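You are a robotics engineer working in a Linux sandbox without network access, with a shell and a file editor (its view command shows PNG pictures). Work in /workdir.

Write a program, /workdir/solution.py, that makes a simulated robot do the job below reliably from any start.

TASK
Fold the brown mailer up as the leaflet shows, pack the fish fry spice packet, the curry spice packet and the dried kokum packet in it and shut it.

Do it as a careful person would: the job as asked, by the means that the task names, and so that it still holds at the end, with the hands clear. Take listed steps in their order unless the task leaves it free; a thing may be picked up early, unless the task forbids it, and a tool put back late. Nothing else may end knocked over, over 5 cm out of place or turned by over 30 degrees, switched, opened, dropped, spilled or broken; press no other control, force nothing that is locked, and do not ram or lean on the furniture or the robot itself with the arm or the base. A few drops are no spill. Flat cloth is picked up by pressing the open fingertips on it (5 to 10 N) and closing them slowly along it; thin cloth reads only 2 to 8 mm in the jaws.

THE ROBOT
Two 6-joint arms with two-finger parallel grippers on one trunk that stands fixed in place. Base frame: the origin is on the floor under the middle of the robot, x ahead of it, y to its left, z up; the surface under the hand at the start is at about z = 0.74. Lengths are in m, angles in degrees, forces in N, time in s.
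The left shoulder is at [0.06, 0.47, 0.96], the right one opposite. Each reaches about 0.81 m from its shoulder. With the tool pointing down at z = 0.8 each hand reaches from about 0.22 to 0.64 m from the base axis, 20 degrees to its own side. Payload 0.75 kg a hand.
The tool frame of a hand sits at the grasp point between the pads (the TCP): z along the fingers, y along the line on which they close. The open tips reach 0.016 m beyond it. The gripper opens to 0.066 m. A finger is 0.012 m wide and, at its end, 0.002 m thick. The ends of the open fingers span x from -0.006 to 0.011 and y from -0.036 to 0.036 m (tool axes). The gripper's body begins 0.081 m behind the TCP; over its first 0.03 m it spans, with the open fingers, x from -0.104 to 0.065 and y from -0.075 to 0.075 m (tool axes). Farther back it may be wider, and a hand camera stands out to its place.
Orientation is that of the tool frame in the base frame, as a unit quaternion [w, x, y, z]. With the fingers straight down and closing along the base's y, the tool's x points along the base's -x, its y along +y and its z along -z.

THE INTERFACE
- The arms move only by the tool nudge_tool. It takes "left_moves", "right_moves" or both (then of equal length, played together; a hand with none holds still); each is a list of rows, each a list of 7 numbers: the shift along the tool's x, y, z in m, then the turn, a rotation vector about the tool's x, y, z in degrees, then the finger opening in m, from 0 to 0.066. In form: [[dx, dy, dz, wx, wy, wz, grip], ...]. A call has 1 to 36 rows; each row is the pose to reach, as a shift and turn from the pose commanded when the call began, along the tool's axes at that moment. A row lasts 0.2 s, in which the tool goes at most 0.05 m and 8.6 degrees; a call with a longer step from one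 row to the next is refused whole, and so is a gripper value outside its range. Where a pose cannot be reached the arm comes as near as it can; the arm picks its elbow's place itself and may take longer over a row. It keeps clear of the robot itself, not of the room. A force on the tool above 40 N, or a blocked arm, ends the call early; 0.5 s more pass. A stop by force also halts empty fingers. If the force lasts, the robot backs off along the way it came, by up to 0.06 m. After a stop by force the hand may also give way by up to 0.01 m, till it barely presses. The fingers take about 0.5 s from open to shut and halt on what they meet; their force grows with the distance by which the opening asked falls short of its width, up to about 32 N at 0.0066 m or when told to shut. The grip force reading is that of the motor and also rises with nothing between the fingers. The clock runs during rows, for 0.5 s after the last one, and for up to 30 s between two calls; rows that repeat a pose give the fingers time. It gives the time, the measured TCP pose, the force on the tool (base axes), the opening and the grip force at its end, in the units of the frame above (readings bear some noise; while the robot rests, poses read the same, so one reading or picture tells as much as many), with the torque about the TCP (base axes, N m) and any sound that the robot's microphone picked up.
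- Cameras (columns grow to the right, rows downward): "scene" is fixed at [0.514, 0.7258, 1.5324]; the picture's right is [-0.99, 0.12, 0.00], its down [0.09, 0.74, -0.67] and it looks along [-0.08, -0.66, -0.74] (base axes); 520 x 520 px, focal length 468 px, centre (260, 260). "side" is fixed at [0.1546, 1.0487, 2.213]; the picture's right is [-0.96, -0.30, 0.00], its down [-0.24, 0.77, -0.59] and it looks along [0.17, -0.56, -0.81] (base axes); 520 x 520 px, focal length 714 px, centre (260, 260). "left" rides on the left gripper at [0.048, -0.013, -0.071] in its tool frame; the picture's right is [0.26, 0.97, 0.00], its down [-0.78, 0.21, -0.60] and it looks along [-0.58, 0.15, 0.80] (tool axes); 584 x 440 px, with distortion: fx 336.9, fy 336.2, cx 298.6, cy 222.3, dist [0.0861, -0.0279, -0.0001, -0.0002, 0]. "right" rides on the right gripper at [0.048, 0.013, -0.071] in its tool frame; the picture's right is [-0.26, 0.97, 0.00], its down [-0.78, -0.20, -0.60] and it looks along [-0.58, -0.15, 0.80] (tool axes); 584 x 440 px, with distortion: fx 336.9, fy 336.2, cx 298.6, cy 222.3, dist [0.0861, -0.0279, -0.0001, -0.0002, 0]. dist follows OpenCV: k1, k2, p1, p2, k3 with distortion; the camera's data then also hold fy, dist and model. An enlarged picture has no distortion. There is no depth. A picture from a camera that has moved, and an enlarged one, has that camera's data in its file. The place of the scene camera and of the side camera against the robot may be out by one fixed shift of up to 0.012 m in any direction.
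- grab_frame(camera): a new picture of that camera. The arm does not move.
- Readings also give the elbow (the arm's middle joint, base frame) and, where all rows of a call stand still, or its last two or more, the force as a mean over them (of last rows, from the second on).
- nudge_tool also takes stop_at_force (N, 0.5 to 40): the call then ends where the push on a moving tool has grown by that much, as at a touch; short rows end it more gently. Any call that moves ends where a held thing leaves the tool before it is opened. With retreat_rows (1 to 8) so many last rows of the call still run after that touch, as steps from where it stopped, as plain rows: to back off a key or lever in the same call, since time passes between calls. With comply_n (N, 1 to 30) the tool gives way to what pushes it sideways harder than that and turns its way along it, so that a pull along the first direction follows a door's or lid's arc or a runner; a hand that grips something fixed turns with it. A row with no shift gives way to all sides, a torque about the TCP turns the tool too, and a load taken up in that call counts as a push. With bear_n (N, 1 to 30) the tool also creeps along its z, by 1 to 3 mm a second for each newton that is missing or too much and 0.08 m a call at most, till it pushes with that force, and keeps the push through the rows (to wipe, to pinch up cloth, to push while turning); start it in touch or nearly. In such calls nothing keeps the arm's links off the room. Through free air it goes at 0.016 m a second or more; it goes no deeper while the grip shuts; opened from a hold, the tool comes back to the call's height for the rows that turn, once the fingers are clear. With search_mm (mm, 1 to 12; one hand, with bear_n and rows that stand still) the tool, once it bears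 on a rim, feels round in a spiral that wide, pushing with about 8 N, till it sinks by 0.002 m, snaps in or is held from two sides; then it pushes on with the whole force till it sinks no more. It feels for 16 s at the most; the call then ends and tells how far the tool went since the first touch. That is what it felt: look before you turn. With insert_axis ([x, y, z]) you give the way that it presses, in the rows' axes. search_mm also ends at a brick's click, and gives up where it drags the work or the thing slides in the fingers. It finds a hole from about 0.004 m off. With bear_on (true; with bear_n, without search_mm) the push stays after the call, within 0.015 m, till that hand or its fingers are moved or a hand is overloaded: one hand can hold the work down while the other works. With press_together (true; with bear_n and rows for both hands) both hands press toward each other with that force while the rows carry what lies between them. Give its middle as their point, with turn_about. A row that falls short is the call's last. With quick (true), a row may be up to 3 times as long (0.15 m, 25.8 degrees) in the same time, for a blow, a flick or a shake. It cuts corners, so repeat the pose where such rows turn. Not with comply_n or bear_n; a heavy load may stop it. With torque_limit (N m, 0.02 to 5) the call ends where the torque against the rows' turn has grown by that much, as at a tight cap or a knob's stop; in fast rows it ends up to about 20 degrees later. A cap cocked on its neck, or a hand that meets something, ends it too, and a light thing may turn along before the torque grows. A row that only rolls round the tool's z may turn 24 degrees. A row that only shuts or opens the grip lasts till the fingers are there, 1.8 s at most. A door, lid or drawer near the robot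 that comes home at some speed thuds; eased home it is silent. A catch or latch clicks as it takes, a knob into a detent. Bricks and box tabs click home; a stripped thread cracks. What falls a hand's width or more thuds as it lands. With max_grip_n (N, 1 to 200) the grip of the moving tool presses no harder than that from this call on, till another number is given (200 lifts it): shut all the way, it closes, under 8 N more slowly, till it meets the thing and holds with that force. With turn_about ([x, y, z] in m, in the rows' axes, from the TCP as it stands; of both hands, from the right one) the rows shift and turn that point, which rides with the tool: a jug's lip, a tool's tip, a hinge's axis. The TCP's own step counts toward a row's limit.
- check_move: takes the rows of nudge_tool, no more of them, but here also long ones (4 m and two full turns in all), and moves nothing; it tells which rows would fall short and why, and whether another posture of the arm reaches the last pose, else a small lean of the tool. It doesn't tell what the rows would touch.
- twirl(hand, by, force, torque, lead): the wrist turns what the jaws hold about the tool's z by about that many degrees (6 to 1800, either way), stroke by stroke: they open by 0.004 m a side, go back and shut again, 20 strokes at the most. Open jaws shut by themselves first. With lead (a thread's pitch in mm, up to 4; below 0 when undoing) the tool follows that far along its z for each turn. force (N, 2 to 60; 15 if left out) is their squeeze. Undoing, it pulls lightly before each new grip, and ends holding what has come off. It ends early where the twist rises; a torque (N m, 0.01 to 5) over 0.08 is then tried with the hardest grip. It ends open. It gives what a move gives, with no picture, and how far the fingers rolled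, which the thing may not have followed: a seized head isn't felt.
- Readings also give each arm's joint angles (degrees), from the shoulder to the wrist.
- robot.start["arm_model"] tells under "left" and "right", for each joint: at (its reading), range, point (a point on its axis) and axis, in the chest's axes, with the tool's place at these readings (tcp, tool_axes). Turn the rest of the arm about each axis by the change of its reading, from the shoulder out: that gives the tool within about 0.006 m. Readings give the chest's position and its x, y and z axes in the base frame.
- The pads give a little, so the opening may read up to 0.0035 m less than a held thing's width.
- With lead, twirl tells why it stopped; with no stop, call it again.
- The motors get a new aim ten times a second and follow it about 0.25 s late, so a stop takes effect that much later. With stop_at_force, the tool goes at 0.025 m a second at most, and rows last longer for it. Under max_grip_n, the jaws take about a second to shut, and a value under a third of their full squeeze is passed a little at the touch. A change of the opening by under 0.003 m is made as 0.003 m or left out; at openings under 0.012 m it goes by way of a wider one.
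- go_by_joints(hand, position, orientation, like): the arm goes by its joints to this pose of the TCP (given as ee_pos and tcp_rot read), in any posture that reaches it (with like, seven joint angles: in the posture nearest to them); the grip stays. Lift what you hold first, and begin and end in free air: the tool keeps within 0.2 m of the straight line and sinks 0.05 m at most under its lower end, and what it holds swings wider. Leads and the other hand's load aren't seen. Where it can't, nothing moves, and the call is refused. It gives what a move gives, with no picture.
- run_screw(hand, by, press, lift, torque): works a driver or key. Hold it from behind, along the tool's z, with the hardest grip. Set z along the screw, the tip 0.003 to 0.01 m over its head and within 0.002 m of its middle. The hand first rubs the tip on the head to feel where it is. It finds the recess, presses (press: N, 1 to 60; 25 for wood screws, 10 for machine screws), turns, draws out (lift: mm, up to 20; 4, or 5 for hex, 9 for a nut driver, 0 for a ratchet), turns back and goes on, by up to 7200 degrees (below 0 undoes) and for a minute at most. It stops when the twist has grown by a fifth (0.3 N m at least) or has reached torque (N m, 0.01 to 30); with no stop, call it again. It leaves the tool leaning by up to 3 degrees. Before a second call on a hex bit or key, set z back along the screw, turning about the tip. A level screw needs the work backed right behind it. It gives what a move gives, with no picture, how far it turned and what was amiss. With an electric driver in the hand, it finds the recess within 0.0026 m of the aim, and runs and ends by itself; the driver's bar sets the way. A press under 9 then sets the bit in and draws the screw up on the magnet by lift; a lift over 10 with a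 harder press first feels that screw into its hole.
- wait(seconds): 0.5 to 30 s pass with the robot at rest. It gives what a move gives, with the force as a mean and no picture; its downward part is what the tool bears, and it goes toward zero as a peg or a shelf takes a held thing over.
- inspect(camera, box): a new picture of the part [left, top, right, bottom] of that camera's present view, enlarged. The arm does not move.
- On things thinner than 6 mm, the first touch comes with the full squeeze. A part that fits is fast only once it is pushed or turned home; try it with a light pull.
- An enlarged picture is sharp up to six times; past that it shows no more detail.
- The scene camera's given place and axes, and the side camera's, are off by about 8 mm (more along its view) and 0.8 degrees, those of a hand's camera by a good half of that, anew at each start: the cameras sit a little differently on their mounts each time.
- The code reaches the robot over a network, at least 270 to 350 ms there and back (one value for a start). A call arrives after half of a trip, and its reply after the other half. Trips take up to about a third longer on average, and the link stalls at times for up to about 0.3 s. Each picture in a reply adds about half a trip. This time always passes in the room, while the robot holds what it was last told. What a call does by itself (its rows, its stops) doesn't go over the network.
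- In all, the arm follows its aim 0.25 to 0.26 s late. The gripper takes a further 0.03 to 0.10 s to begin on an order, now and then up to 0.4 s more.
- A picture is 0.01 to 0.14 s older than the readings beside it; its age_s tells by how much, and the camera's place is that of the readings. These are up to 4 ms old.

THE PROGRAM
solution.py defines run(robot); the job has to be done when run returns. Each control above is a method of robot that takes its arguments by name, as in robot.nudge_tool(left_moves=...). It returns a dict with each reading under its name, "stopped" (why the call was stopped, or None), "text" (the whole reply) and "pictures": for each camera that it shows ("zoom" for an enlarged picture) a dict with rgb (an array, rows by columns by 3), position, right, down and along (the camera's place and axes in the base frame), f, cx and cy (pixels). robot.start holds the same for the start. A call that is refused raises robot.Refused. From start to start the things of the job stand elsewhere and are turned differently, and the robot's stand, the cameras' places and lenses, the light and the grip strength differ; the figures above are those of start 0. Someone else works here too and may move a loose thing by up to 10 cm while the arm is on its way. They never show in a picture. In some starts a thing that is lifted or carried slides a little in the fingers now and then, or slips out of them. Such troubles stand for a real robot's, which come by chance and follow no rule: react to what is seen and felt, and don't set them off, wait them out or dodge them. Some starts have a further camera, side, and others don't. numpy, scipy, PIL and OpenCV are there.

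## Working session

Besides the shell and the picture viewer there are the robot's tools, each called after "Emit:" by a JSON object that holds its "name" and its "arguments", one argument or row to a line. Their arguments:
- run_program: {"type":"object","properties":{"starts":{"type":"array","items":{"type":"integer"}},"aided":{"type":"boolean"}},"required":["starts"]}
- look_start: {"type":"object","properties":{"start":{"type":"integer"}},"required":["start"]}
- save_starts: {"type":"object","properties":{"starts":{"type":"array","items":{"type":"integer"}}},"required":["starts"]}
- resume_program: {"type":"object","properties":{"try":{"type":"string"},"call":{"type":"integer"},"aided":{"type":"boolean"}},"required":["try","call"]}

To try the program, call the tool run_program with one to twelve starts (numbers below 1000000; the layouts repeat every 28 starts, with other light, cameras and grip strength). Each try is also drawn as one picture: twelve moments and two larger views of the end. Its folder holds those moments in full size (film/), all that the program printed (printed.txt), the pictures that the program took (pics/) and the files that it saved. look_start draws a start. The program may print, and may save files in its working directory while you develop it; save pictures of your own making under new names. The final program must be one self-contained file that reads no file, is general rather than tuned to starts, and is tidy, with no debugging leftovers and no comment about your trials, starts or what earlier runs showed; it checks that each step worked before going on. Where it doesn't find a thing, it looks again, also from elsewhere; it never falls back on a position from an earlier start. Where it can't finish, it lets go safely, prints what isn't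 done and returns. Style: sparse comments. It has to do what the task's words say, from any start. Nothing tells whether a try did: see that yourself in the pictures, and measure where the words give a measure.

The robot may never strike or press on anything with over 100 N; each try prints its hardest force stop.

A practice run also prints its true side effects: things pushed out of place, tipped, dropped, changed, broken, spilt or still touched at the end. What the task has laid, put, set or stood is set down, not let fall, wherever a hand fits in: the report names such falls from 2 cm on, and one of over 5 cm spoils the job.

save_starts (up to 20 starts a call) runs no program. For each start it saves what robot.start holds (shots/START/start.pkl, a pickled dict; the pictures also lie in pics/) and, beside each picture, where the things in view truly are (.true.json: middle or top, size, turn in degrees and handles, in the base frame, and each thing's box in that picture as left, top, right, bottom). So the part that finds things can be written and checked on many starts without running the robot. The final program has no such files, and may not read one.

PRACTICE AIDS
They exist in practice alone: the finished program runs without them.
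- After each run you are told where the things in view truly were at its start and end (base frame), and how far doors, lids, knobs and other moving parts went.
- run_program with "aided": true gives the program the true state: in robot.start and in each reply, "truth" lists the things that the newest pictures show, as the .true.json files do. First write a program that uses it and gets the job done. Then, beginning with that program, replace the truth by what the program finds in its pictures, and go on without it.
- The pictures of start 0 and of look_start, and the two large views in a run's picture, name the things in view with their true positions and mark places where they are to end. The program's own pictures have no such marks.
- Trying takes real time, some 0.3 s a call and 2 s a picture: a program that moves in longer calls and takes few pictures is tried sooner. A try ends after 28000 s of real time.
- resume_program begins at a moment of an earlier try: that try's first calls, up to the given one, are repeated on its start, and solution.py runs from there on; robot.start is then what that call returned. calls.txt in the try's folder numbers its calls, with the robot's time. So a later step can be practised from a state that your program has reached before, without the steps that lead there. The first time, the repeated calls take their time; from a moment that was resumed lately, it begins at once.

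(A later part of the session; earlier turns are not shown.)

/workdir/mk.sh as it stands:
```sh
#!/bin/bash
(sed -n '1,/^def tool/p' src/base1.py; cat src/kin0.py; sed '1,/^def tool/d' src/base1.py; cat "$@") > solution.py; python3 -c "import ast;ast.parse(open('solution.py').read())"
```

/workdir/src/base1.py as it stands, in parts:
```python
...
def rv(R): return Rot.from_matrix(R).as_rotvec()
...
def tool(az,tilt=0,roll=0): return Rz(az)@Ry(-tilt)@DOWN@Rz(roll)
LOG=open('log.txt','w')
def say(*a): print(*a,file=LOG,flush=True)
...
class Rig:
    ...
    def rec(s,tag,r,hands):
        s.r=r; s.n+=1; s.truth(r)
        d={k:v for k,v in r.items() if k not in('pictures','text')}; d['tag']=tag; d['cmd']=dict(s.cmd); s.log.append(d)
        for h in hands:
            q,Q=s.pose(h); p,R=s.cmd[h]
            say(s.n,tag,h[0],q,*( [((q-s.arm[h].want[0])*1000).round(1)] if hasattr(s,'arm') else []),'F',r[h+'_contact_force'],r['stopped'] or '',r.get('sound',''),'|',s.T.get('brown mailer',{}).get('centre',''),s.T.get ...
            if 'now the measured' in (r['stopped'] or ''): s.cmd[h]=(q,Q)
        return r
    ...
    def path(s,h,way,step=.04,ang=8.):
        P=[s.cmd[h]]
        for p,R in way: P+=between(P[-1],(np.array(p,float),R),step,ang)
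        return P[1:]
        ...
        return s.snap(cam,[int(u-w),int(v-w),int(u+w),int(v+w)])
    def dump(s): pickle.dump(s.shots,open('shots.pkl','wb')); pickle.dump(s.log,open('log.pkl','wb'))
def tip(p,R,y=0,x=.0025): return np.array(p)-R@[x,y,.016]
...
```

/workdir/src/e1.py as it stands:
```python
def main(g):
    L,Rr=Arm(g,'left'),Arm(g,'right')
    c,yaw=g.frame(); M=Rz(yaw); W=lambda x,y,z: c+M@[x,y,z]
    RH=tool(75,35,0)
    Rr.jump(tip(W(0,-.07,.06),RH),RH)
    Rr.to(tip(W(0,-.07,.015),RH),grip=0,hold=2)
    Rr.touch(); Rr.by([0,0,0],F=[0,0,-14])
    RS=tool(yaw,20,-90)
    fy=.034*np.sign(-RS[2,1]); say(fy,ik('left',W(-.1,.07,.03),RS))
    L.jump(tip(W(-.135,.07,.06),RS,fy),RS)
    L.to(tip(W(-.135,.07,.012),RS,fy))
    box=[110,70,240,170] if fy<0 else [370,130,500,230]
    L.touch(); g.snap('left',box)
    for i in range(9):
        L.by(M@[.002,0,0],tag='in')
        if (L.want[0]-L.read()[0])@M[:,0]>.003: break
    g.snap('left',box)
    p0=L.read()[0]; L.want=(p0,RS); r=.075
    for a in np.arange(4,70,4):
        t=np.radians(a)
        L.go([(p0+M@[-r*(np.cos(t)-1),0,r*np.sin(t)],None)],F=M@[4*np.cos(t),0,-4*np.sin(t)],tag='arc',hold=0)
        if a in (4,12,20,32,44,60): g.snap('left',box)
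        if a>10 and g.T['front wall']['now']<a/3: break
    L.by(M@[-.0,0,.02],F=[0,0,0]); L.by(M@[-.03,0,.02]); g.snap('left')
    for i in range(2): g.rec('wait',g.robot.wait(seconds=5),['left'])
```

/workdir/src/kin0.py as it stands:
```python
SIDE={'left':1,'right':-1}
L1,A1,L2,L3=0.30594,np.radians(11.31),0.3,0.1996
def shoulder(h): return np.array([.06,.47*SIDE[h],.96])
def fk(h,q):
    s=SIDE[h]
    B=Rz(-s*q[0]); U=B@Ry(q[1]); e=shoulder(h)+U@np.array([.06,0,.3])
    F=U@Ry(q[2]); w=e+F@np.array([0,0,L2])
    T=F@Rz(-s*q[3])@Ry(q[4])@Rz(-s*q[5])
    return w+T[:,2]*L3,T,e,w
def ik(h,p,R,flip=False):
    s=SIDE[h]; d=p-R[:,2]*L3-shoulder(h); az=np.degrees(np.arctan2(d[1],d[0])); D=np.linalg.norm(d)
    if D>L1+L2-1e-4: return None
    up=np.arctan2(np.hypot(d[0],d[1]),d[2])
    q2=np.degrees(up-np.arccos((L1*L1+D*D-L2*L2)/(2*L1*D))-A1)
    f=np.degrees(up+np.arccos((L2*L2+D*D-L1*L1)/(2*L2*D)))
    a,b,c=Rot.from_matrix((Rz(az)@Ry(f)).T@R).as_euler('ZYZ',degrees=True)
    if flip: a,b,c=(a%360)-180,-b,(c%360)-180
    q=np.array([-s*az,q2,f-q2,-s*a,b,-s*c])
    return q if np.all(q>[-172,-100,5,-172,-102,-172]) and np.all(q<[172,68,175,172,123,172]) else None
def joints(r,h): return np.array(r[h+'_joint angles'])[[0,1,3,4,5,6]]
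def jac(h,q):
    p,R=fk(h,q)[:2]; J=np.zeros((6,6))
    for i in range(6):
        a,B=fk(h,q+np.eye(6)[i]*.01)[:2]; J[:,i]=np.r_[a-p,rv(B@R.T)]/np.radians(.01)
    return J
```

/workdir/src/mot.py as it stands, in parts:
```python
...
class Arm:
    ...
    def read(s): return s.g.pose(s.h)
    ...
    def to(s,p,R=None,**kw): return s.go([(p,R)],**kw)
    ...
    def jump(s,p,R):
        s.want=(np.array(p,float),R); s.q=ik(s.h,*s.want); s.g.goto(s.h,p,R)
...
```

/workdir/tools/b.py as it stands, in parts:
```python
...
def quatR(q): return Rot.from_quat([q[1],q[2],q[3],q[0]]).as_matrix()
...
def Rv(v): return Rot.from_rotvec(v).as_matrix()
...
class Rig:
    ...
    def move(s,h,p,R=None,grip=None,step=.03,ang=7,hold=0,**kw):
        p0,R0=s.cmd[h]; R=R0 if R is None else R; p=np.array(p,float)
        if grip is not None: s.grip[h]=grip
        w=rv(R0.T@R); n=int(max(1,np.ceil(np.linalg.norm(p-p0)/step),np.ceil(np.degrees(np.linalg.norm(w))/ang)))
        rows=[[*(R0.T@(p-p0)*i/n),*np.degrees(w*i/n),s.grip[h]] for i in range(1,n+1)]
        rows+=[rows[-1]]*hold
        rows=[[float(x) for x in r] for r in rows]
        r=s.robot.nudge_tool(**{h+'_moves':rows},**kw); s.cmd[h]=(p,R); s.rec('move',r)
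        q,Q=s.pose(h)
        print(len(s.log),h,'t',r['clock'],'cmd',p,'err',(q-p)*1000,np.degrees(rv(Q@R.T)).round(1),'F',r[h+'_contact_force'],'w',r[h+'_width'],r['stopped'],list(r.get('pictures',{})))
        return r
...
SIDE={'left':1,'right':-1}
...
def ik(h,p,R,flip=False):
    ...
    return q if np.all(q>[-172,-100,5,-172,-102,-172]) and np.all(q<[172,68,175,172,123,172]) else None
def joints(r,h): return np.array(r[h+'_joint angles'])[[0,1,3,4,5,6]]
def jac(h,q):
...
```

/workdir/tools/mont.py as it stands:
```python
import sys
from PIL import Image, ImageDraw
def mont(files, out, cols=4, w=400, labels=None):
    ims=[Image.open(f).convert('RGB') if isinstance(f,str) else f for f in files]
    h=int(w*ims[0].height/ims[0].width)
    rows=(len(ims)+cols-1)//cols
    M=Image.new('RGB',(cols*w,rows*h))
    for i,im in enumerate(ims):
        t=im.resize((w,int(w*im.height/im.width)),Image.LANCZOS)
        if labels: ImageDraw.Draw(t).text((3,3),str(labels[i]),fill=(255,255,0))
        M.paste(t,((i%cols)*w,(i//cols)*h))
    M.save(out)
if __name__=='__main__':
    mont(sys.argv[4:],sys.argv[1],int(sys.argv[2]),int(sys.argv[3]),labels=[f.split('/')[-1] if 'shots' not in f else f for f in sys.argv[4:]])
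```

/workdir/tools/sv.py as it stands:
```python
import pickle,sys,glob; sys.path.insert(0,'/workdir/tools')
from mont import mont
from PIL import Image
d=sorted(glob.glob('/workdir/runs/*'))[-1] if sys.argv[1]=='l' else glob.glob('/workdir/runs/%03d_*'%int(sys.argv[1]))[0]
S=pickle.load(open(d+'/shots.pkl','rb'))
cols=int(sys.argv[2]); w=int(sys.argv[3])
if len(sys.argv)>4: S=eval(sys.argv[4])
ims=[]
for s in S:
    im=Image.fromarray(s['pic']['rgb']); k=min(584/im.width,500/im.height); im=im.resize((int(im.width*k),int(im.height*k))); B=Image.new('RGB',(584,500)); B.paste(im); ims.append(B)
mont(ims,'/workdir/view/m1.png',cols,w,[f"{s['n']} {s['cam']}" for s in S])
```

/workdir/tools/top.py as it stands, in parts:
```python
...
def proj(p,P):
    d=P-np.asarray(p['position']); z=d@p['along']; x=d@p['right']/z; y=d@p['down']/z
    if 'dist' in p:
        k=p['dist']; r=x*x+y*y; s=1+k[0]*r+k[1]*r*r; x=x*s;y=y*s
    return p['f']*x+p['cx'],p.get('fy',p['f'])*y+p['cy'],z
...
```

Emit:
{"name": "run_program", "arguments": {
  "starts": [11],
  "aided": true
}}

```text
start 11: the program crashed; ended at 13 s after 10 calls; force stops 0; side effects: spice mailer is still touched; picture: runs/010_start11/film.png
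truly, at the start (base frame, m): brown mailer middle [0.342, 0.041, 0.741], turned -94.0 degrees; fish fry spice packet middle [0.364, -0.317, 0.752], turned -81.0 degrees; brown mailer inside top [0.346, 0.041, 0.743], turned -94.0 degrees; curry spice packet middle [0.459, -0.307, 0.752], turned -88.0 degrees; dried kokum packet middle [0.553, -0.296, 0.752], turned -82.0 degrees; narrow parcel tray middle [0.459, -0.307, 0.745], turned -84.0 degrees; brown mailer right inner wall middle [0.325, -0.177, 0.741], turned to 0.0 degrees (shut 90.0, open 0.0); brown mailer right wall top middle [0.328, -0.138, 0.741], turned to 0.0 degrees (shut 90.0, open 0.0); brown mailer front wall middle [0.254, 0.048, 0.741], turned to -0.0 degrees (shut 90.0, open 0.0); brown mailer right front ear middle [0.246, -0.075, 0.741], turned to -0.0 degrees (shut 90.0, open 0.0); brown mailer right outer wall middle [0.331, -0.099, 0.741], turned to -0.0 degrees (shut 90.0, open 0.0); brown mailer back wall middle [0.43, 0.034, 0.741], turned to -0.0 degrees (shut 90.0, open 0.0); brown mailer left front ear middle [0.265, 0.17, 0.741], turned to -0.0 degrees (shut 90.0, open 0.0); brown mailer right back ear middle [0.419, -0.088, 0.741], turned to 0.0 degrees (shut 90.0, open 0.0); brown mailer left outer wall middle [0.353, 0.18, 0.741], turned to -0.0 degrees (shut 90.0, open 0.0); brown mailer left back ear middle [0.438, 0.157, 0.741], turned to 0.0 degrees (shut 90.0, open 0.0)
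truly, at the end (base frame, m): brown mailer middle [0.343, 0.043, 0.741], turned -94.0 degrees; fish fry spice packet middle [0.364, -0.317, 0.752], turned -81.0 degrees; brown mailer inside top [0.347, 0.042, 0.743], turned -94.0 degrees; curry spice packet middle [0.459, -0.307, 0.752], turned -88.0 degrees; dried kokum packet middle [0.553, -0.296, 0.752], turned -82.0 degrees; brown mailer right outer wall middle [0.332, -0.097, 0.741], turned to 0.0 degrees (shut 90.0, open 0.0); brown mailer right back ear middle [0.42, -0.086, 0.741], turned to 0.0 degrees (shut 90.0, open 0.0); brown mailer right wall top middle [0.329, -0.137, 0.741], turned to -0.0 degrees (shut 90.0, open 0.0); brown mailer right front ear middle [0.247, -0.073, 0.742], turned to 0.0 degrees (shut 90.0, open 0.0); brown mailer back wall middle [0.431, 0.036, 0.741], turned to 0.0 degrees (shut 90.0, open 0.0); brown mailer front wall middle [0.256, 0.049, 0.742], turned to 0.0 degrees (shut 90.0, open 0.0); brown mailer right inner wall middle [0.326, -0.175, 0.742], turned to -0.0 degrees (shut 90.0, open 0.0); brown mailer right lid wing middle [0.507, -0.089, 0.742], turned to 0.0 degrees (shut 90.0, open 0.0); brown mailer lid middle [0.517, 0.029, 0.742], turned to -0.0 degrees (shut 90.0, open 0.0); brown mailer left back ear middle [0.439, 0.158, 0.742], turned to 0.0 degrees (shut 90.0, open 0.0); brown mailer left outer wall middle [0.354, 0.182, 0.742], turned to -0.0 degrees (shut 90.0, open 0.0)
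truly, parts that move: brown mailer right inner wall turns from 90 (shut) to 0 (open) degrees: 0 at the start, 0 to 0 on the way, -0 at the end; brown mailer right wall top turns from 90 (shut) to 0 (open) degrees: 0 at the start, 0 to 0 on the way, -0 at the end; brown mailer front wall turns from 90 (shut) to 0 (open) degrees: -0 at the start, -0 to -0 on the way, 0 at the end; brown mailer right front ear turns from 90 (shut) to 0 (open) degrees: -0 at the start, -0 to -0 on the way, 0 at the end; brown mailer right outer wall turns from 90 (shut) to 0 (open) degrees: -0 at the start, -0 to -0 on the way, 0 at the end; brown mailer back wall turns from 90 (shut) to 0 (open) degrees: -0 at the start, -0 to -0 on the way, 0 at the end; brown mailer left front ear turns from 90 (shut) to 0 (open) degrees: -0 at the start, -0 to -0 on the way, -0 at the end; brown mailer right back ear turns from 90 (shut) to 0 (open) degrees: 0 at the start, 0 to 0 on the way, 0 at the end
Traceback (most recent call last):
  File "solution.py", line 106, in run
    try: main(g)
         ~~~~^^^
  File "solution.py", line 156, in main
    L.jump(tip(W(-.135,.07,.06),RS,fy),RS)
    ~~~~~~^^^^^^^^^^^^^^^^^^^^^^^^^^^^^^^^
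  File "solution.py", line 140, in jump
    s.want=(np.array(p,float),R); s.q=ik(s.h,*s.want); s.g.goto(s.h,p,R)
                                                       ~~~~~~~~^^^^^^^^^
  File "solution.py", line 67, in goto
    r=s.robot.go_by_joints(hand=h,position=[float(x) for x in p],orientation=Rquat(R),like=[float(x) for x in np.insert(q,2,0)])
                                                                                                              ~~~~~~~~~^^^^^^^
IndexError: index 2 is out of bounds for axis 0 with size 1
```

```bash
cd /workdir; ./lg 10; python3 tools/sv.py l 4 400
```

```text
10 r [.3368 -.0347 .7599] [1.5 1. -.2] F [1.4, 2.4, 12.1] | [.343, .043, .741] -94.0 
.034 NoneTraceback (most recent call last):
  File "/workdir/tools/sv.py", line 11, in <module>
    mont(ims,'/workdir/view/m1.png',cols,w,[f"{s['n']} {s['cam']}" for s in S])
    ~~~~^^^^^^^^^^^^^^^^^^^^^^^^^^^^^^^^^^^^^^^^^^^^^^^^^^^^^^^^^^^^^^^^^^^^^^^
  File "/workdir/tools/mont.py", line 5, in mont
    h=int(w*ims[0].height/ims[0].width)
            ~~~^^^
IndexError: list index out of range
```

View /workdir/view/m1.png

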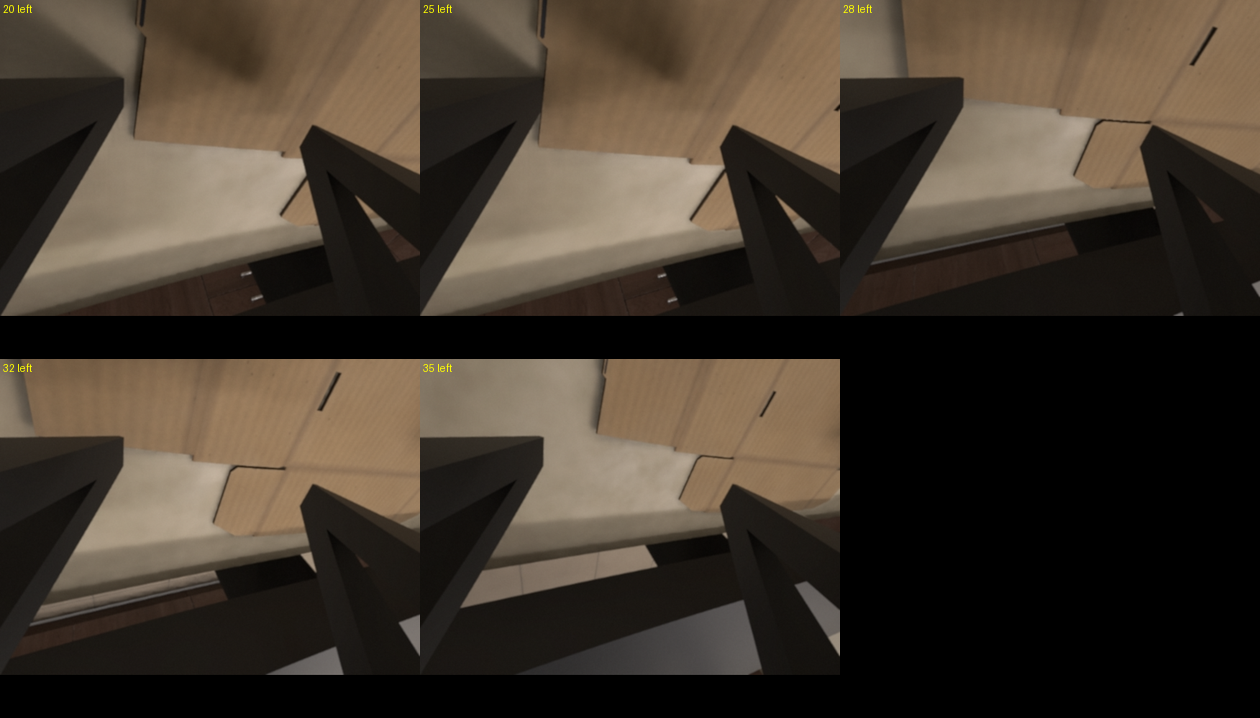

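```bash
cd /workdir; cat > /tmp/t.py <<'E'
import sys; sys.path.insert(0,'tools')
from b import *
from top import proj
from PIL import Image
S=pickle.load(open('runs/005_start11/shots.pkl','rb'))
out=[]
for s,ax in((S[-6],0),(S[-4],1),(S[-2],1)):
    p=np.array(s['r']['left_ee_pos']);R=quatR(s['r']['left_tcp_rot']); res=.0005
    a=np.arange(-.16,.12,res); z=np.arange(-.26,.04,res); Z,A=np.meshgrid(z,a,indexing='ij')
    P=p+A[...,None]*R[:,ax]+Z[...,None]*R[:,2]
    u,v,_=proj(s['pic'],P); im=cv2.remap(s['pic']['rgb'],u.astype('f4'),v.astype('f4'),cv2.INTER_CUBIC)
    im=(255*(im/255.)**.55).astype('u1'); print(R.T@(s['pic']['position']-p))
    for x in np.arange(-.16,.12,.02):
        for y in np.arange(-.26,.04,.02): cv2.circle(im,(round((x+.16)/res),round((y+.26)/res)),2 if abs(x)>1e-6 and abs(y)>1e-6 else 3,(255,0,0),-1)
    out.append(im)
Image.fromarray(np.hstack(out)).save('view/m1.png')
E
python3 /tmp/t.py
```

```text
[ 0.0145 -0.3891 -0.02  ]
[ 0.3903  0.0155 -0.0239]
[ 0.3907  0.0166 -0.0232]
```

View /workdir/view/m1.png

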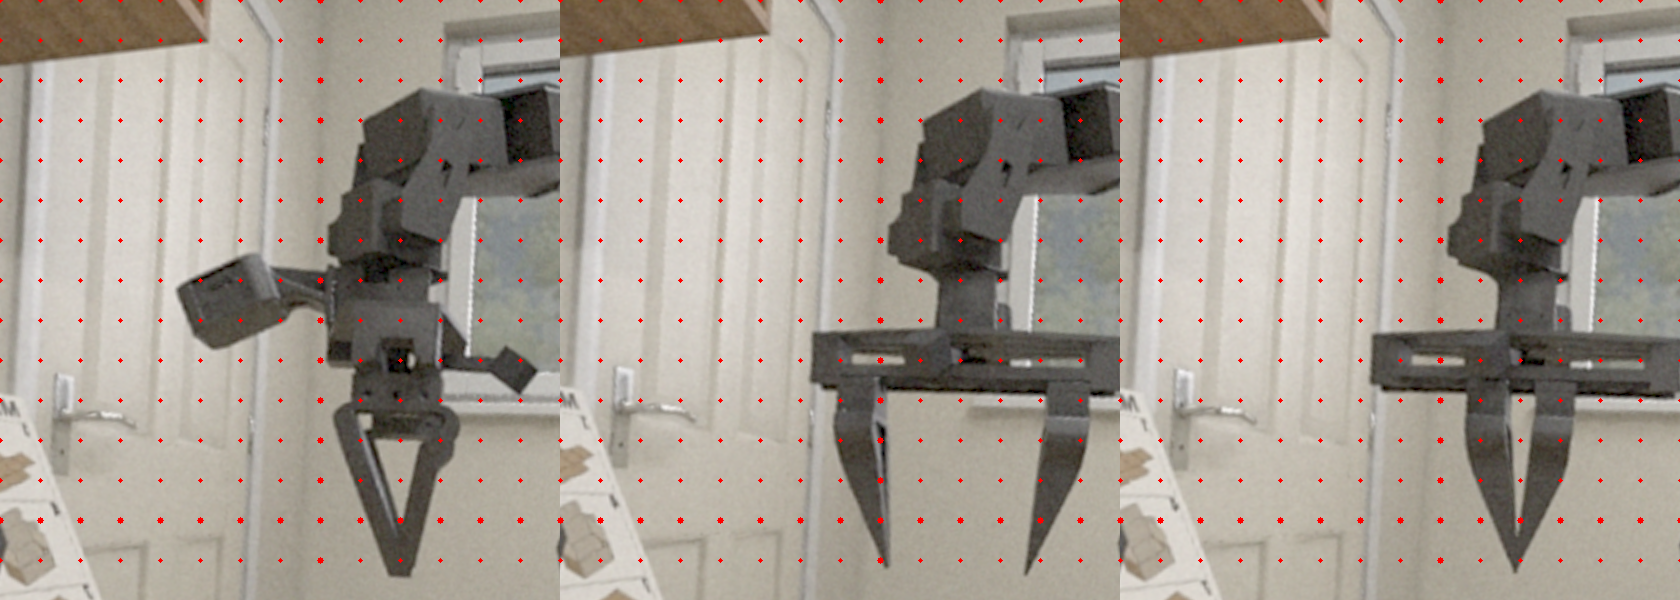

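```bash
cd /workdir; cat > tools/dry.py <<'E'
import sys,pickle,json,glob,os,runpy,numpy as np
sys.path.insert(0,'/workdir/tools')
from b import *
class Fake:
    class Refused(Exception): pass
    def __init__(s,n):
        s.start=pickle.load(open(f'/workdir/shots/{n}/start.pkl','rb')); T={}
        for f in glob.glob(f'/workdir/shots/{n}/pics/*.true.json'):
            for t in json.load(open(f))['things']: T[t['name']]=t
        for t in T.values():
            if 'now' in t: t['now']=50.
        s.start['truth']=list(T.values()); s.c={h:(np.array(s.start[h+'_ee_pos']),quatR(s.start[h+'_tcp_rot'])) for h in SIDE}; s.w={h:.066 for h in SIDE}; s.n=0
    def rep(s):
        r=dict(s.start); s.n+=1
        for h,(p,R) in s.c.items():
            low=min((p+R@[0,y*(s.w[h]/2+.001),.016])[2] for y in(1,-1)); d=max(0,.745-low)
            x,y,z,w=Rot.from_matrix(R).as_quat()
            r[h+'_ee_pos']=list(p+[0,0,d]); r[h+'_tcp_rot']=[w,x,y,z]; r[h+'_contact_force']=[0,0,round(d*2000,1)]; r[h+'_width']=s.w[h]
            q=ik(h,p,R)
            if q is not None: r[h+'_joint angles']=list(np.insert(q,2,0))
        return r
    def nudge_tool(s,left_moves=None,right_moves=None,**k):
        for h,m in(('left',left_moves),('right',right_moves)):
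            if m:
                m=np.array(m); assert len(m)<=36; d=np.diff(np.r_[np.zeros((1,7)),m],axis=0)
                if not k.get('quick'): assert np.linalg.norm(d[:,:3],axis=1).max()<=.05
                p,R=s.c[h]; s.c[h]=(p+R@m[-1,:3],R@Rv(np.radians(m[-1,3:6]))); s.w[h]=m[-1,6]
        return s.rep()
    def go_by_joints(s,hand,position,orientation,like=None): s.c[hand]=(np.array(position),quatR(orientation)); return s.rep()
    def wait(s,seconds): return s.rep()
    def grab_frame(s,camera): return {'pictures':{camera:s.start['pictures'][camera]},'truth':s.start['truth']}
    def inspect(s,camera,box): return s.grab_frame(camera)
os.makedirs('/tmp/dry',exist_ok=True); os.chdir('/tmp/dry')
f=Fake(int(sys.argv[1])); runpy.run_path('/workdir/solution.py')['run'](f); print('dry ok',f.n)
E
sed -i 's/RS=tool(yaw,20,-90)/RS=tool(yaw,20,90)/' src/e1.py; ./mk.sh src/mot.py src/e1.py; python3 tools/dry.py 11
```

```text
dry ok 52
```

Emit:
{"name": "run_program", "arguments": {
  "starts": [11],
  "aided": true
}}

```text
start 11: the program crashed; ended at 13 s after 11 calls; force stops 0; side effects: spice mailer is still touched; picture: runs/011_start11/film.png
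truly, at the start (base frame, m): brown mailer middle [0.342, 0.041, 0.741], turned -94.0 degrees; fish fry spice packet middle [0.364, -0.317, 0.752], turned -81.0 degrees; brown mailer inside top [0.346, 0.041, 0.743], turned -94.0 degrees; curry spice packet middle [0.459, -0.307, 0.752], turned -88.0 degrees; dried kokum packet middle [0.553, -0.296, 0.752], turned -82.0 degrees; narrow parcel tray middle [0.459, -0.307, 0.745], turned -84.0 degrees; brown mailer right inner wall middle [0.325, -0.177, 0.741], turned to 0.0 degrees (shut 90.0, open 0.0); brown mailer right wall top middle [0.328, -0.138, 0.741], turned to 0.0 degrees (shut 90.0, open 0.0); brown mailer front wall middle [0.254, 0.048, 0.741], turned to -0.0 degrees (shut 90.0, open 0.0); brown mailer right front ear middle [0.246, -0.075, 0.741], turned to -0.0 degrees (shut 90.0, open 0.0); brown mailer right outer wall middle [0.331, -0.099, 0.741], turned to -0.0 degrees (shut 90.0, open 0.0); brown mailer back wall middle [0.43, 0.034, 0.741], turned to -0.0 degrees (shut 90.0, open 0.0); brown mailer left front ear middle [0.265, 0.17, 0.741], turned to -0.0 degrees (shut 90.0, open 0.0); brown mailer right back ear middle [0.419, -0.088, 0.741], turned to 0.0 degrees (shut 90.0, open 0.0); brown mailer left outer wall middle [0.353, 0.18, 0.741], turned to -0.0 degrees (shut 90.0, open 0.0); brown mailer left back ear middle [0.438, 0.157, 0.741], turned to 0.0 degrees (shut 90.0, open 0.0)
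truly, at the end (base frame, m): brown mailer middle [0.343, 0.043, 0.741], turned -94.0 degrees; fish fry spice packet middle [0.364, -0.317, 0.752], turned -81.0 degrees; brown mailer inside top [0.347, 0.042, 0.743], turned -94.0 degrees; curry spice packet middle [0.459, -0.307, 0.752], turned -88.0 degrees; dried kokum packet middle [0.553, -0.296, 0.752], turned -82.0 degrees; brown mailer right outer wall middle [0.332, -0.097, 0.741], turned to 0.0 degrees (shut 90.0, open 0.0); brown mailer right back ear middle [0.42, -0.086, 0.741], turned to 0.0 degrees (shut 90.0, open 0.0); brown mailer right wall top middle [0.329, -0.137, 0.742], turned to -0.0 degrees (shut 90.0, open 0.0); brown mailer right front ear middle [0.247, -0.073, 0.742], turned to 0.0 degrees (shut 90.0, open 0.0); brown mailer back wall middle [0.431, 0.036, 0.741], turned to 0.0 degrees (shut 90.0, open 0.0); brown mailer front wall middle [0.255, 0.049, 0.742], turned to 0.0 degrees (shut 90.0, open 0.0); brown mailer right inner wall middle [0.326, -0.176, 0.742], turned to -0.0 degrees (shut 90.0, open 0.0); brown mailer right lid wing middle [0.507, -0.089, 0.742], turned to 0.0 degrees (shut 90.0, open 0.0); brown mailer lid middle [0.517, 0.029, 0.742], turned to 0.0 degrees (shut 90.0, open 0.0); brown mailer left back ear middle [0.439, 0.158, 0.742], turned to 0.0 degrees (shut 90.0, open 0.0); brown mailer left outer wall middle [0.354, 0.182, 0.742], turned to 0.0 degrees (shut 90.0, open 0.0)
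truly, parts that move: brown mailer right inner wall turns from 90 (shut) to 0 (open) degrees: 0 at the start, 0 to 0 on the way, -0 at the end; brown mailer right wall top turns from 90 (shut) to 0 (open) degrees: 0 at the start, 0 to 0 on the way, -0 at the end; brown mailer front wall turns from 90 (shut) to 0 (open) degrees: -0 at the start, -0 to -0 on the way, 0 at the end; brown mailer right front ear turns from 90 (shut) to 0 (open) degrees: -0 at the start, -0 to -0 on the way, 0 at the end; brown mailer right outer wall turns from 90 (shut) to 0 (open) degrees: -0 at the start, -0 to -0 on the way, 0 at the end; brown mailer back wall turns from 90 (shut) to 0 (open) degrees: -0 at the start, -0 to -0 on the way, 0 at the end; brown mailer left front ear turns from 90 (shut) to 0 (open) degrees: -0 at the start, -0 to -0 on the way, -0 at the end; brown mailer right back ear turns from 90 (shut) to 0 (open) degrees: 0 at the start, 0 to 0 on the way, 0 at the end
Traceback (most recent call last):
  File "solution.py", line 106, in run
    try: main(g)
         ~~~~^^^
  File "solution.py", line 156, in main
    L.jump(tip(W(-.135,.07,.06),RS,fy),RS)
    ~~~~~~^^^^^^^^^^^^^^^^^^^^^^^^^^^^^^^^
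  File "solution.py", line 140, in jump
    s.want=(np.array(p,float),R); s.q=ik(s.h,*s.want); s.g.goto(s.h,p,R)
                                                       ~~~~~~~~^^^^^^^^^
  File "solution.py", line 67, in goto
    r=s.robot.go_by_joints(hand=h,position=[float(x) for x in p],orientation=Rquat(R),like=[float(x) for x in np.insert(q,2,0)])
Refused: it found no way there; nothing moved
```

```bash
cd /workdir; ./lg 10; python3 tools/sv.py l 4 400
```

```text
10 r [.3371 -.035 .7598] [1.8 .7 -.2] F [1.4, 2.6, 11.8] | [.343, .043, .741] -94.0 
-.034 [71.0893 27.1122 116.7003 -35.1539 33.1722 6.3009]Traceback (most recent call last):
  File "/workdir/tools/sv.py", line 11, in <module>
    mont(ims,'/workdir/view/m1.png',cols,w,[f"{s['n']} {s['cam']}" for s in S])
    ~~~~^^^^^^^^^^^^^^^^^^^^^^^^^^^^^^^^^^^^^^^^^^^^^^^^^^^^^^^^^^^^^^^^^^^^^^^
  File "/workdir/tools/mont.py", line 5, in mont
    h=int(w*ims[0].height/ims[0].width)
            ~~~^^^
IndexError: list index out of range
```

View /workdir/view/m1.png

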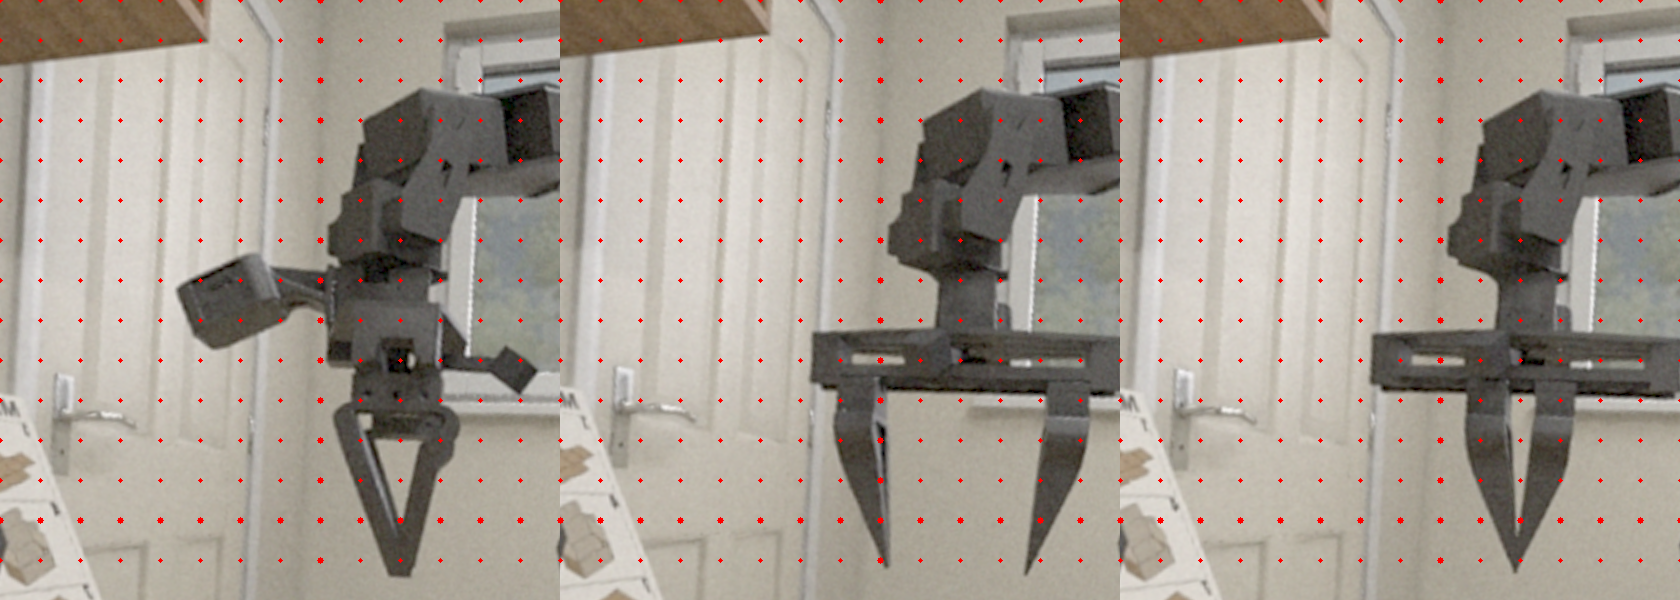

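```bash
cd /workdir; python3 - <<'E'
s=open('src/base1.py').read()
s=s.replace("r.get('sound',''),","*[f'{k}: {v}' for k,v in r.items() if k not in KNOWN and not k.startswith(('left_','right_','left joints','right joints'))],")
s=s.replace("LOG=open","KNOWN={'stopped','text','clock','chest position','chest axes','pictures','truth','stops so far'}\nLOG=open")
s=s.replace("    def dump(s)","""    def check(s,h,way):
        p0,R0=s.cmd[h]; r=s.robot.check_move(**{h+'_moves':[[float(x) for x in (*(R0.T@(np.array(p)-p0)),*np.degrees(rv(R0.T@R)),s.grip[h])] for p,R in way]}); s.n+=1; say('check',r['text'][:260]); return r
    def dump(s)""")
s=s.replace("    try: main(g)\n","    try: main(g)\n    except Exception:\n        import traceback; say(traceback.format_exc()[-600:]); print('FAILED')\n")
open('src/base1.py','w').write(s)
s=open('src/e1.py').read()
s=s.replace("    L.jump(tip(W(-.135,.07,.06),RS,fy),RS)\n","""    L.jump([.3,.25,.9],tool(-45))
    for R in (tool(0),tool(90),tool(0,30,90)):
        g.check('left',[([.35,.25,.78],R)]+[([x,.25,.78],R) for x in np.arange(.34,.1,-.01)])
    g.check('left',[([.1,.2,1],tool(-60))]+[([.1,.2,z],tool(-60)) for z in np.arange(.99,.8,-.01)])
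    for R in (tool(0),tool(-90,30),tool(-4,20,90)):
        g.check('left',[([.33,.25,.78],R)]+[([.33,y,.78],R) for y in np.arange(.24,-.05,-.01)])
    L.to(tip(W(-.135,.07,.06),RS,fy),RS)
""")
open('src/e1.py','w').write(s)
s=open('tools/dry.py').read()
s=s.replace("    def wait","    def check_move(s,**k): return {'text':''}\n    def wait")
open('tools/dry.py','w').write(s)
E
./mk.sh src/mot.py src/e1.py; python3 tools/dry.py 11; sed -i 's/cut -c1-200/cut -c1-300/' lg
```

```text
dry ok 53
```

Emit:
{"name": "run_program", "arguments": {
  "starts": [11],
  "aided": true
}}

```text
start 11: the program ran to its end; ended at 69 s after 56 calls; force stops 0; side effects: spice mailer is still touched; picture: runs/012_start11/film.png
truly, at the start (base frame, m): brown mailer middle [0.342, 0.041, 0.741], turned -94.0 degrees; fish fry spice packet middle [0.364, -0.317, 0.752], turned -81.0 degrees; brown mailer inside top [0.346, 0.041, 0.743], turned -94.0 degrees; curry spice packet middle [0.459, -0.307, 0.752], turned -88.0 degrees; dried kokum packet middle [0.553, -0.296, 0.752], turned -82.0 degrees; narrow parcel tray middle [0.459, -0.307, 0.745], turned -84.0 degrees; brown mailer right inner wall middle [0.325, -0.177, 0.741], turned to 0.0 degrees (shut 90.0, open 0.0); brown mailer right wall top middle [0.328, -0.138, 0.741], turned to 0.0 degrees (shut 90.0, open 0.0); brown mailer front wall middle [0.254, 0.048, 0.741], turned to -0.0 degrees (shut 90.0, open 0.0); brown mailer right front ear middle [0.246, -0.075, 0.741], turned to -0.0 degrees (shut 90.0, open 0.0); brown mailer right outer wall middle [0.331, -0.099, 0.741], turned to -0.0 degrees (shut 90.0, open 0.0); brown mailer back wall middle [0.43, 0.034, 0.741], turned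 to -0.0 degrees (shut 90.0, open 0.0); brown mailer left front ear middle [0.265, 0.17, 0.741], turned to -0.0 degrees (shut 90.0, open 0.0); brown mailer right back ear middle [0.419, -0.088, 0.741], turned to 0.0 degrees (shut 90.0, open 0.0); brown mailer left outer wall middle [0.353, 0.18, 0.741], turned to -0.0 degrees (shut 90.0, open 0.0); brown mailer left back ear middle [0.438, 0.157, 0.741], turned to 0.0 degrees (shut 90.0, open 0.0)
truly, at the end (base frame, m): brown mailer middle [0.343, 0.043, 0.741], turned -94.0 degrees; fish fry spice packet middle [0.364, -0.317, 0.752], turned -81.0 degrees; brown mailer inside top [0.347, 0.043, 0.743], turned -94.0 degrees; curry spice packet middle [0.459, -0.307, 0.752], turned -88.0 degrees; dried kokum packet middle [0.553, -0.296, 0.752], turned -82.0 degrees; brown mailer right outer wall middle [0.332, -0.097, 0.741], turned to 0.0 degrees (shut 90.0, open 0.0); brown mailer right back ear middle [0.42, -0.086, 0.742], turned to 0.0 degrees (shut 90.0, open 0.0); brown mailer right wall top middle [0.329, -0.136, 0.742], turned to -0.0 degrees (shut 90.0, open 0.0); brown mailer right front ear middle [0.247, -0.073, 0.742], turned to 0.0 degrees (shut 90.0, open 0.0); brown mailer back wall middle [0.431, 0.036, 0.741], turned to 0.0 degrees (shut 90.0, open 0.0); brown mailer front wall middle [0.256, 0.05, 0.742], turned to 0.0 degrees (shut 90.0, open 0.0); brown mailer right inner wall middle [0.326, -0.175, 0.742], turned to -0.0 degrees (shut 90.0, open 0.0); brown mailer right lid wing middle [0.507, -0.089, 0.741], turned to 0.0 degrees (shut 90.0, open 0.0); brown mailer lid middle [0.517, 0.029, 0.742], turned to -0.0 degrees (shut 90.0, open 0.0); brown mailer left back ear middle [0.439,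 0.159, 0.742], turned to 0.0 degrees (shut 90.0, open 0.0); brown mailer left outer wall middle [0.354, 0.183, 0.742], turned to 0.0 degrees (shut 90.0, open 0.0)
truly, parts that move: brown mailer right inner wall turns from 90 (shut) to 0 (open) degrees: 0 at the start, 0 to 0 on the way, -0 at the end; brown mailer right wall top turns from 90 (shut) to 0 (open) degrees: 0 at the start, 0 to 0 on the way, -0 at the end; brown mailer front wall turns from 90 (shut) to 0 (open) degrees: -0 at the start, -0 to -0 on the way, 0 at the end; brown mailer right front ear turns from 90 (shut) to 0 (open) degrees: -0 at the start, -0 to -0 on the way, 0 at the end; brown mailer right outer wall turns from 90 (shut) to 0 (open) degrees: -0 at the start, -0 to -0 on the way, 0 at the end; brown mailer back wall turns from 90 (shut) to 0 (open) degrees: -0 at the start, -0 to -0 on the way, 0 at the end; brown mailer left front ear turns from 90 (shut) to 0 (open) degrees: -0 at the start, -0 to -0 on the way, -0 at the end; brown mailer right back ear turns from 90 (shut) to 0 (open) degrees: 0 at the start, 0 to 0 on the way, 0 at the end
```

```bash
cd /workdir; ./lg 10; python3 tools/sv.py l 4 400
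```

```text
10 r [.3375 -.0351 .7599] [2.2 .6 -.2] F [1.7, 3.2, 12.1] | [.343, .043, .741] -94.0 
-.034 [71.0893 27.1122 116.7003 -35.1539 33.1722 6.3009]
11 goto l [.2979 .251 .893] [-2.1 1. -7.] F [2.0, -2.2, -.8] | [.343, .043, .741] -94.0 
check left hand would fall short: row 16, 17, 18, 19, 20, 21, 22, 23, 24, 25 (row 16: the arm would meet the robot's body; short by .006 m and .0 degrees; no clear posture reaches the last pose from here)
check left hand would fall short: row 13, 14, 15, 16, 17, 18, 19, 20, 21, 22, 23, 24, 25 (row 13: the arm would meet the robot's body; short by .008 m and .0 degrees; no clear posture reaches the last pose from here)
check left hand would fall short: row 8, 9, 10, 11, 12, 13, 14, 15, 16, 17, 18, 19, 20, 21, 22, 23, 24, 25 (row 8: the arm would meet the robot's body; short by .012 m and .0 degrees; no clear posture reaches the last pose from here)
check left hand would fall short: row 17, 18, 19, 20 (row 17: the arm would meet the robot's body; short by .012 m and .0 degrees; no clear posture reaches the last pose from here)
check left hand would fall short: row 24, 25, 26, 27, 28, 29, 30 (row 24: the arm would meet the other arm; short by .012 m and .0 degrees; no clear posture reaches the last pose from here; it does with the tool turned by [-30.0, .0, .0] degrees about the base a
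check every row is in reach
check left hand would fall short: row 26, 27, 28, 29, 30 (row 26: the arm would meet the other arm; short by .008 m and .0 degrees; no clear posture reaches the last pose from here; it does with the tool turned by [-1.0, -15.0, .0] degrees about the base axes)
19 l [.2402 .1148 .8269] [1.7 -1.1 .2] F [-.7, 2.2, 1.3] | [.343, .043, .741] -94.0 
20 l [.2406 .1132 .8234] [2.1 -2.7 44.7] F [-1.0, .8, 1.1] left hand out of reach, approached as far as the arm can: row 1 (row 1: the arm would meet the robot's body; short by .023 m and 1.0 degrees) | [.343, .043, .741] -94.0 
21 touch l [.2406 .1132 .8232] [2.1 -2.7 46.5] F [.3, .4, 1.2] | [.343, .043, .741] -94.0 
22 touch l [.2405 .1133 .8231] [2. -2.6 48.4] F [-.4, .3, 1.3] | [.343, .043, .741] -94.0 
23 touch l [.2404 .1133 .823] [1.9 -2.6 50.3] F [-.6, .9, .4] | [.343, .043, .741] -94.0 
24 touch l [.2404 .1134 .8229] [1.9 -2.5 52.2] F [.4, .7, 1.1] | [.343, .043, .741] -94.0 
25 touch l [.2405 .1134 .8228] [2. -2.5 54.1] F [.2, 1.2, .1] | [.343, .043, .741] -94.0 
26 touch l [.2404 .1134 .8226] [1.9 -2.5 55.9] F [-.7, 1.0, 1.5] | [.343, .043, .741] -94.0 
27 touch l [.2404 .1135 .8226] [1.9 -2.4 57.9] F [-.6, .7, 1.1] | [.343, .043, .741] -94.0 
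28 touch l [.2403 .1135 .8225] [1.8 -2.4 59.8] F [-.5, .2, .5] | [.343, .043, .741] -94.0 
29 touch l [.2403 .1135 .8224] [1.8 -2.4 61.7] F [-.4, 1.1, 1.1] | [.343, .043, .741] -94.0 
30 touch l [.2403 .1136 .8223] [1.8 -2.3 63.6] F [.0, .9, 1.2] | [.343, .043, .741] -94.0 
31 touch l [.24 .1137 .8223] [1.5 -2.2 65.6] F [-.2, .4, 1.1] | [.343, .043, .741] -94.0 
32 touch l [.24 .1137 .8222] [1.5 -2.2 67.5] F [.0, .5, 1.4] | [.343, .043, .741] -94.0 
33 touch l [.24 .1137 .8221] [1.5 -2.2 69.4] F [-.2, .7, 1.5] | [.343, .043, .741] -94.0 
34 touch l [.24 .1137 .8221] [1.5 -2.2 71.4] F [-.2, 1.0, 1.1] | [.343, .043, .741] -94.0 
35 touch l [.2399 .1137 .822] [1.4 -2.2 73.3] F [-.7, 1.0, 1.1] | [.343, .043, .741] -94.0 
36 snap left 
37 in l [.2436 .1161 .8855] [3.2 .3 63.5] F [.2, .1, -1.2] | [.343, .043, .741] -94.0 
38 in l [.2451 .1155 .887] [2.7 -.1 65.] F [.3, -.7, -1.9] | [.343, .043, .741] -94.0 
39 in l [.2468 .115 .8883] [2.4 -.5 66.3] F [.2, -.5, -2.7] | [.343, .043, .741] -94.0 
40 in l [.2488 .1157 .8885] [2.4 .4 66.5] F [-.3, .1, -1.5] | [.343, .043, .741] -94.0 
41 in l [.2505 .1156 .8893] [2.1 .4 67.3] F [.6, 1.4, -1.0] | [.343, .043, .741] -94.0 
42 in l [.2512 .1158 .8896] [.8 .7 67.6] F [.0, .5, -.6] | [.343, .043, .741] -94.0 
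43 in l [.2538 .1153 .8908] [1.4 .4 68.8] F [-.5, 1.5, .1] | [.343, .043, .741] -94.0 
44 in l [.255 .1145 .8921] [.6 -.3 70.1] F [.1, 1.8, .4] | [.343, .043, .741] -94.0 
45 in l [.2587 .1144 .8934] [2.3 -.3 71.4] F [-.9, 1.9, -.3] | [.343, .043, .741] -94.0 
46 snap left 
47 arc l [.27 .1163 .972] [11.1 1.9 73.4] F [1.3, -.6, -1.0] | [.343, .043, .741] -94.0 
48 snap left 
49 arc l [.2708 .1164 .9772] [11.4 2.1 73.4] F [.3, -.4, -2.1] | [.343, .043, .741] -94.0 
50 arc l [.2717 .1164 .9821] [11.4 2.1 73.1] F [1.1, -.8, -2.1] | [.343, .043, .741] -94.0 
51 snap left 
52 l [.2651 .1135 1.0021] [4.8 -.8 73.1] F [1.1, -.9, -1.9] | [.343, .043, .741] -94.0 
53 l [.2307 .1179 1.019] [.3 1.5 70.] F [.7, -1.2, .3] | [.343, .043, .741] -94.0 
54 snap left 
55 wait l [.2302 .1182 1.0204] [-.2 1.8 71.4] F [1.1, -1.3, .2] | [.343, .043, .741] -94.0 
56 wait l [.2304 .1186 1.0209] [-. 2.2 71.9] F [1.5, -1.1, -.8] | [.343, .043, .741] -94.0 
```

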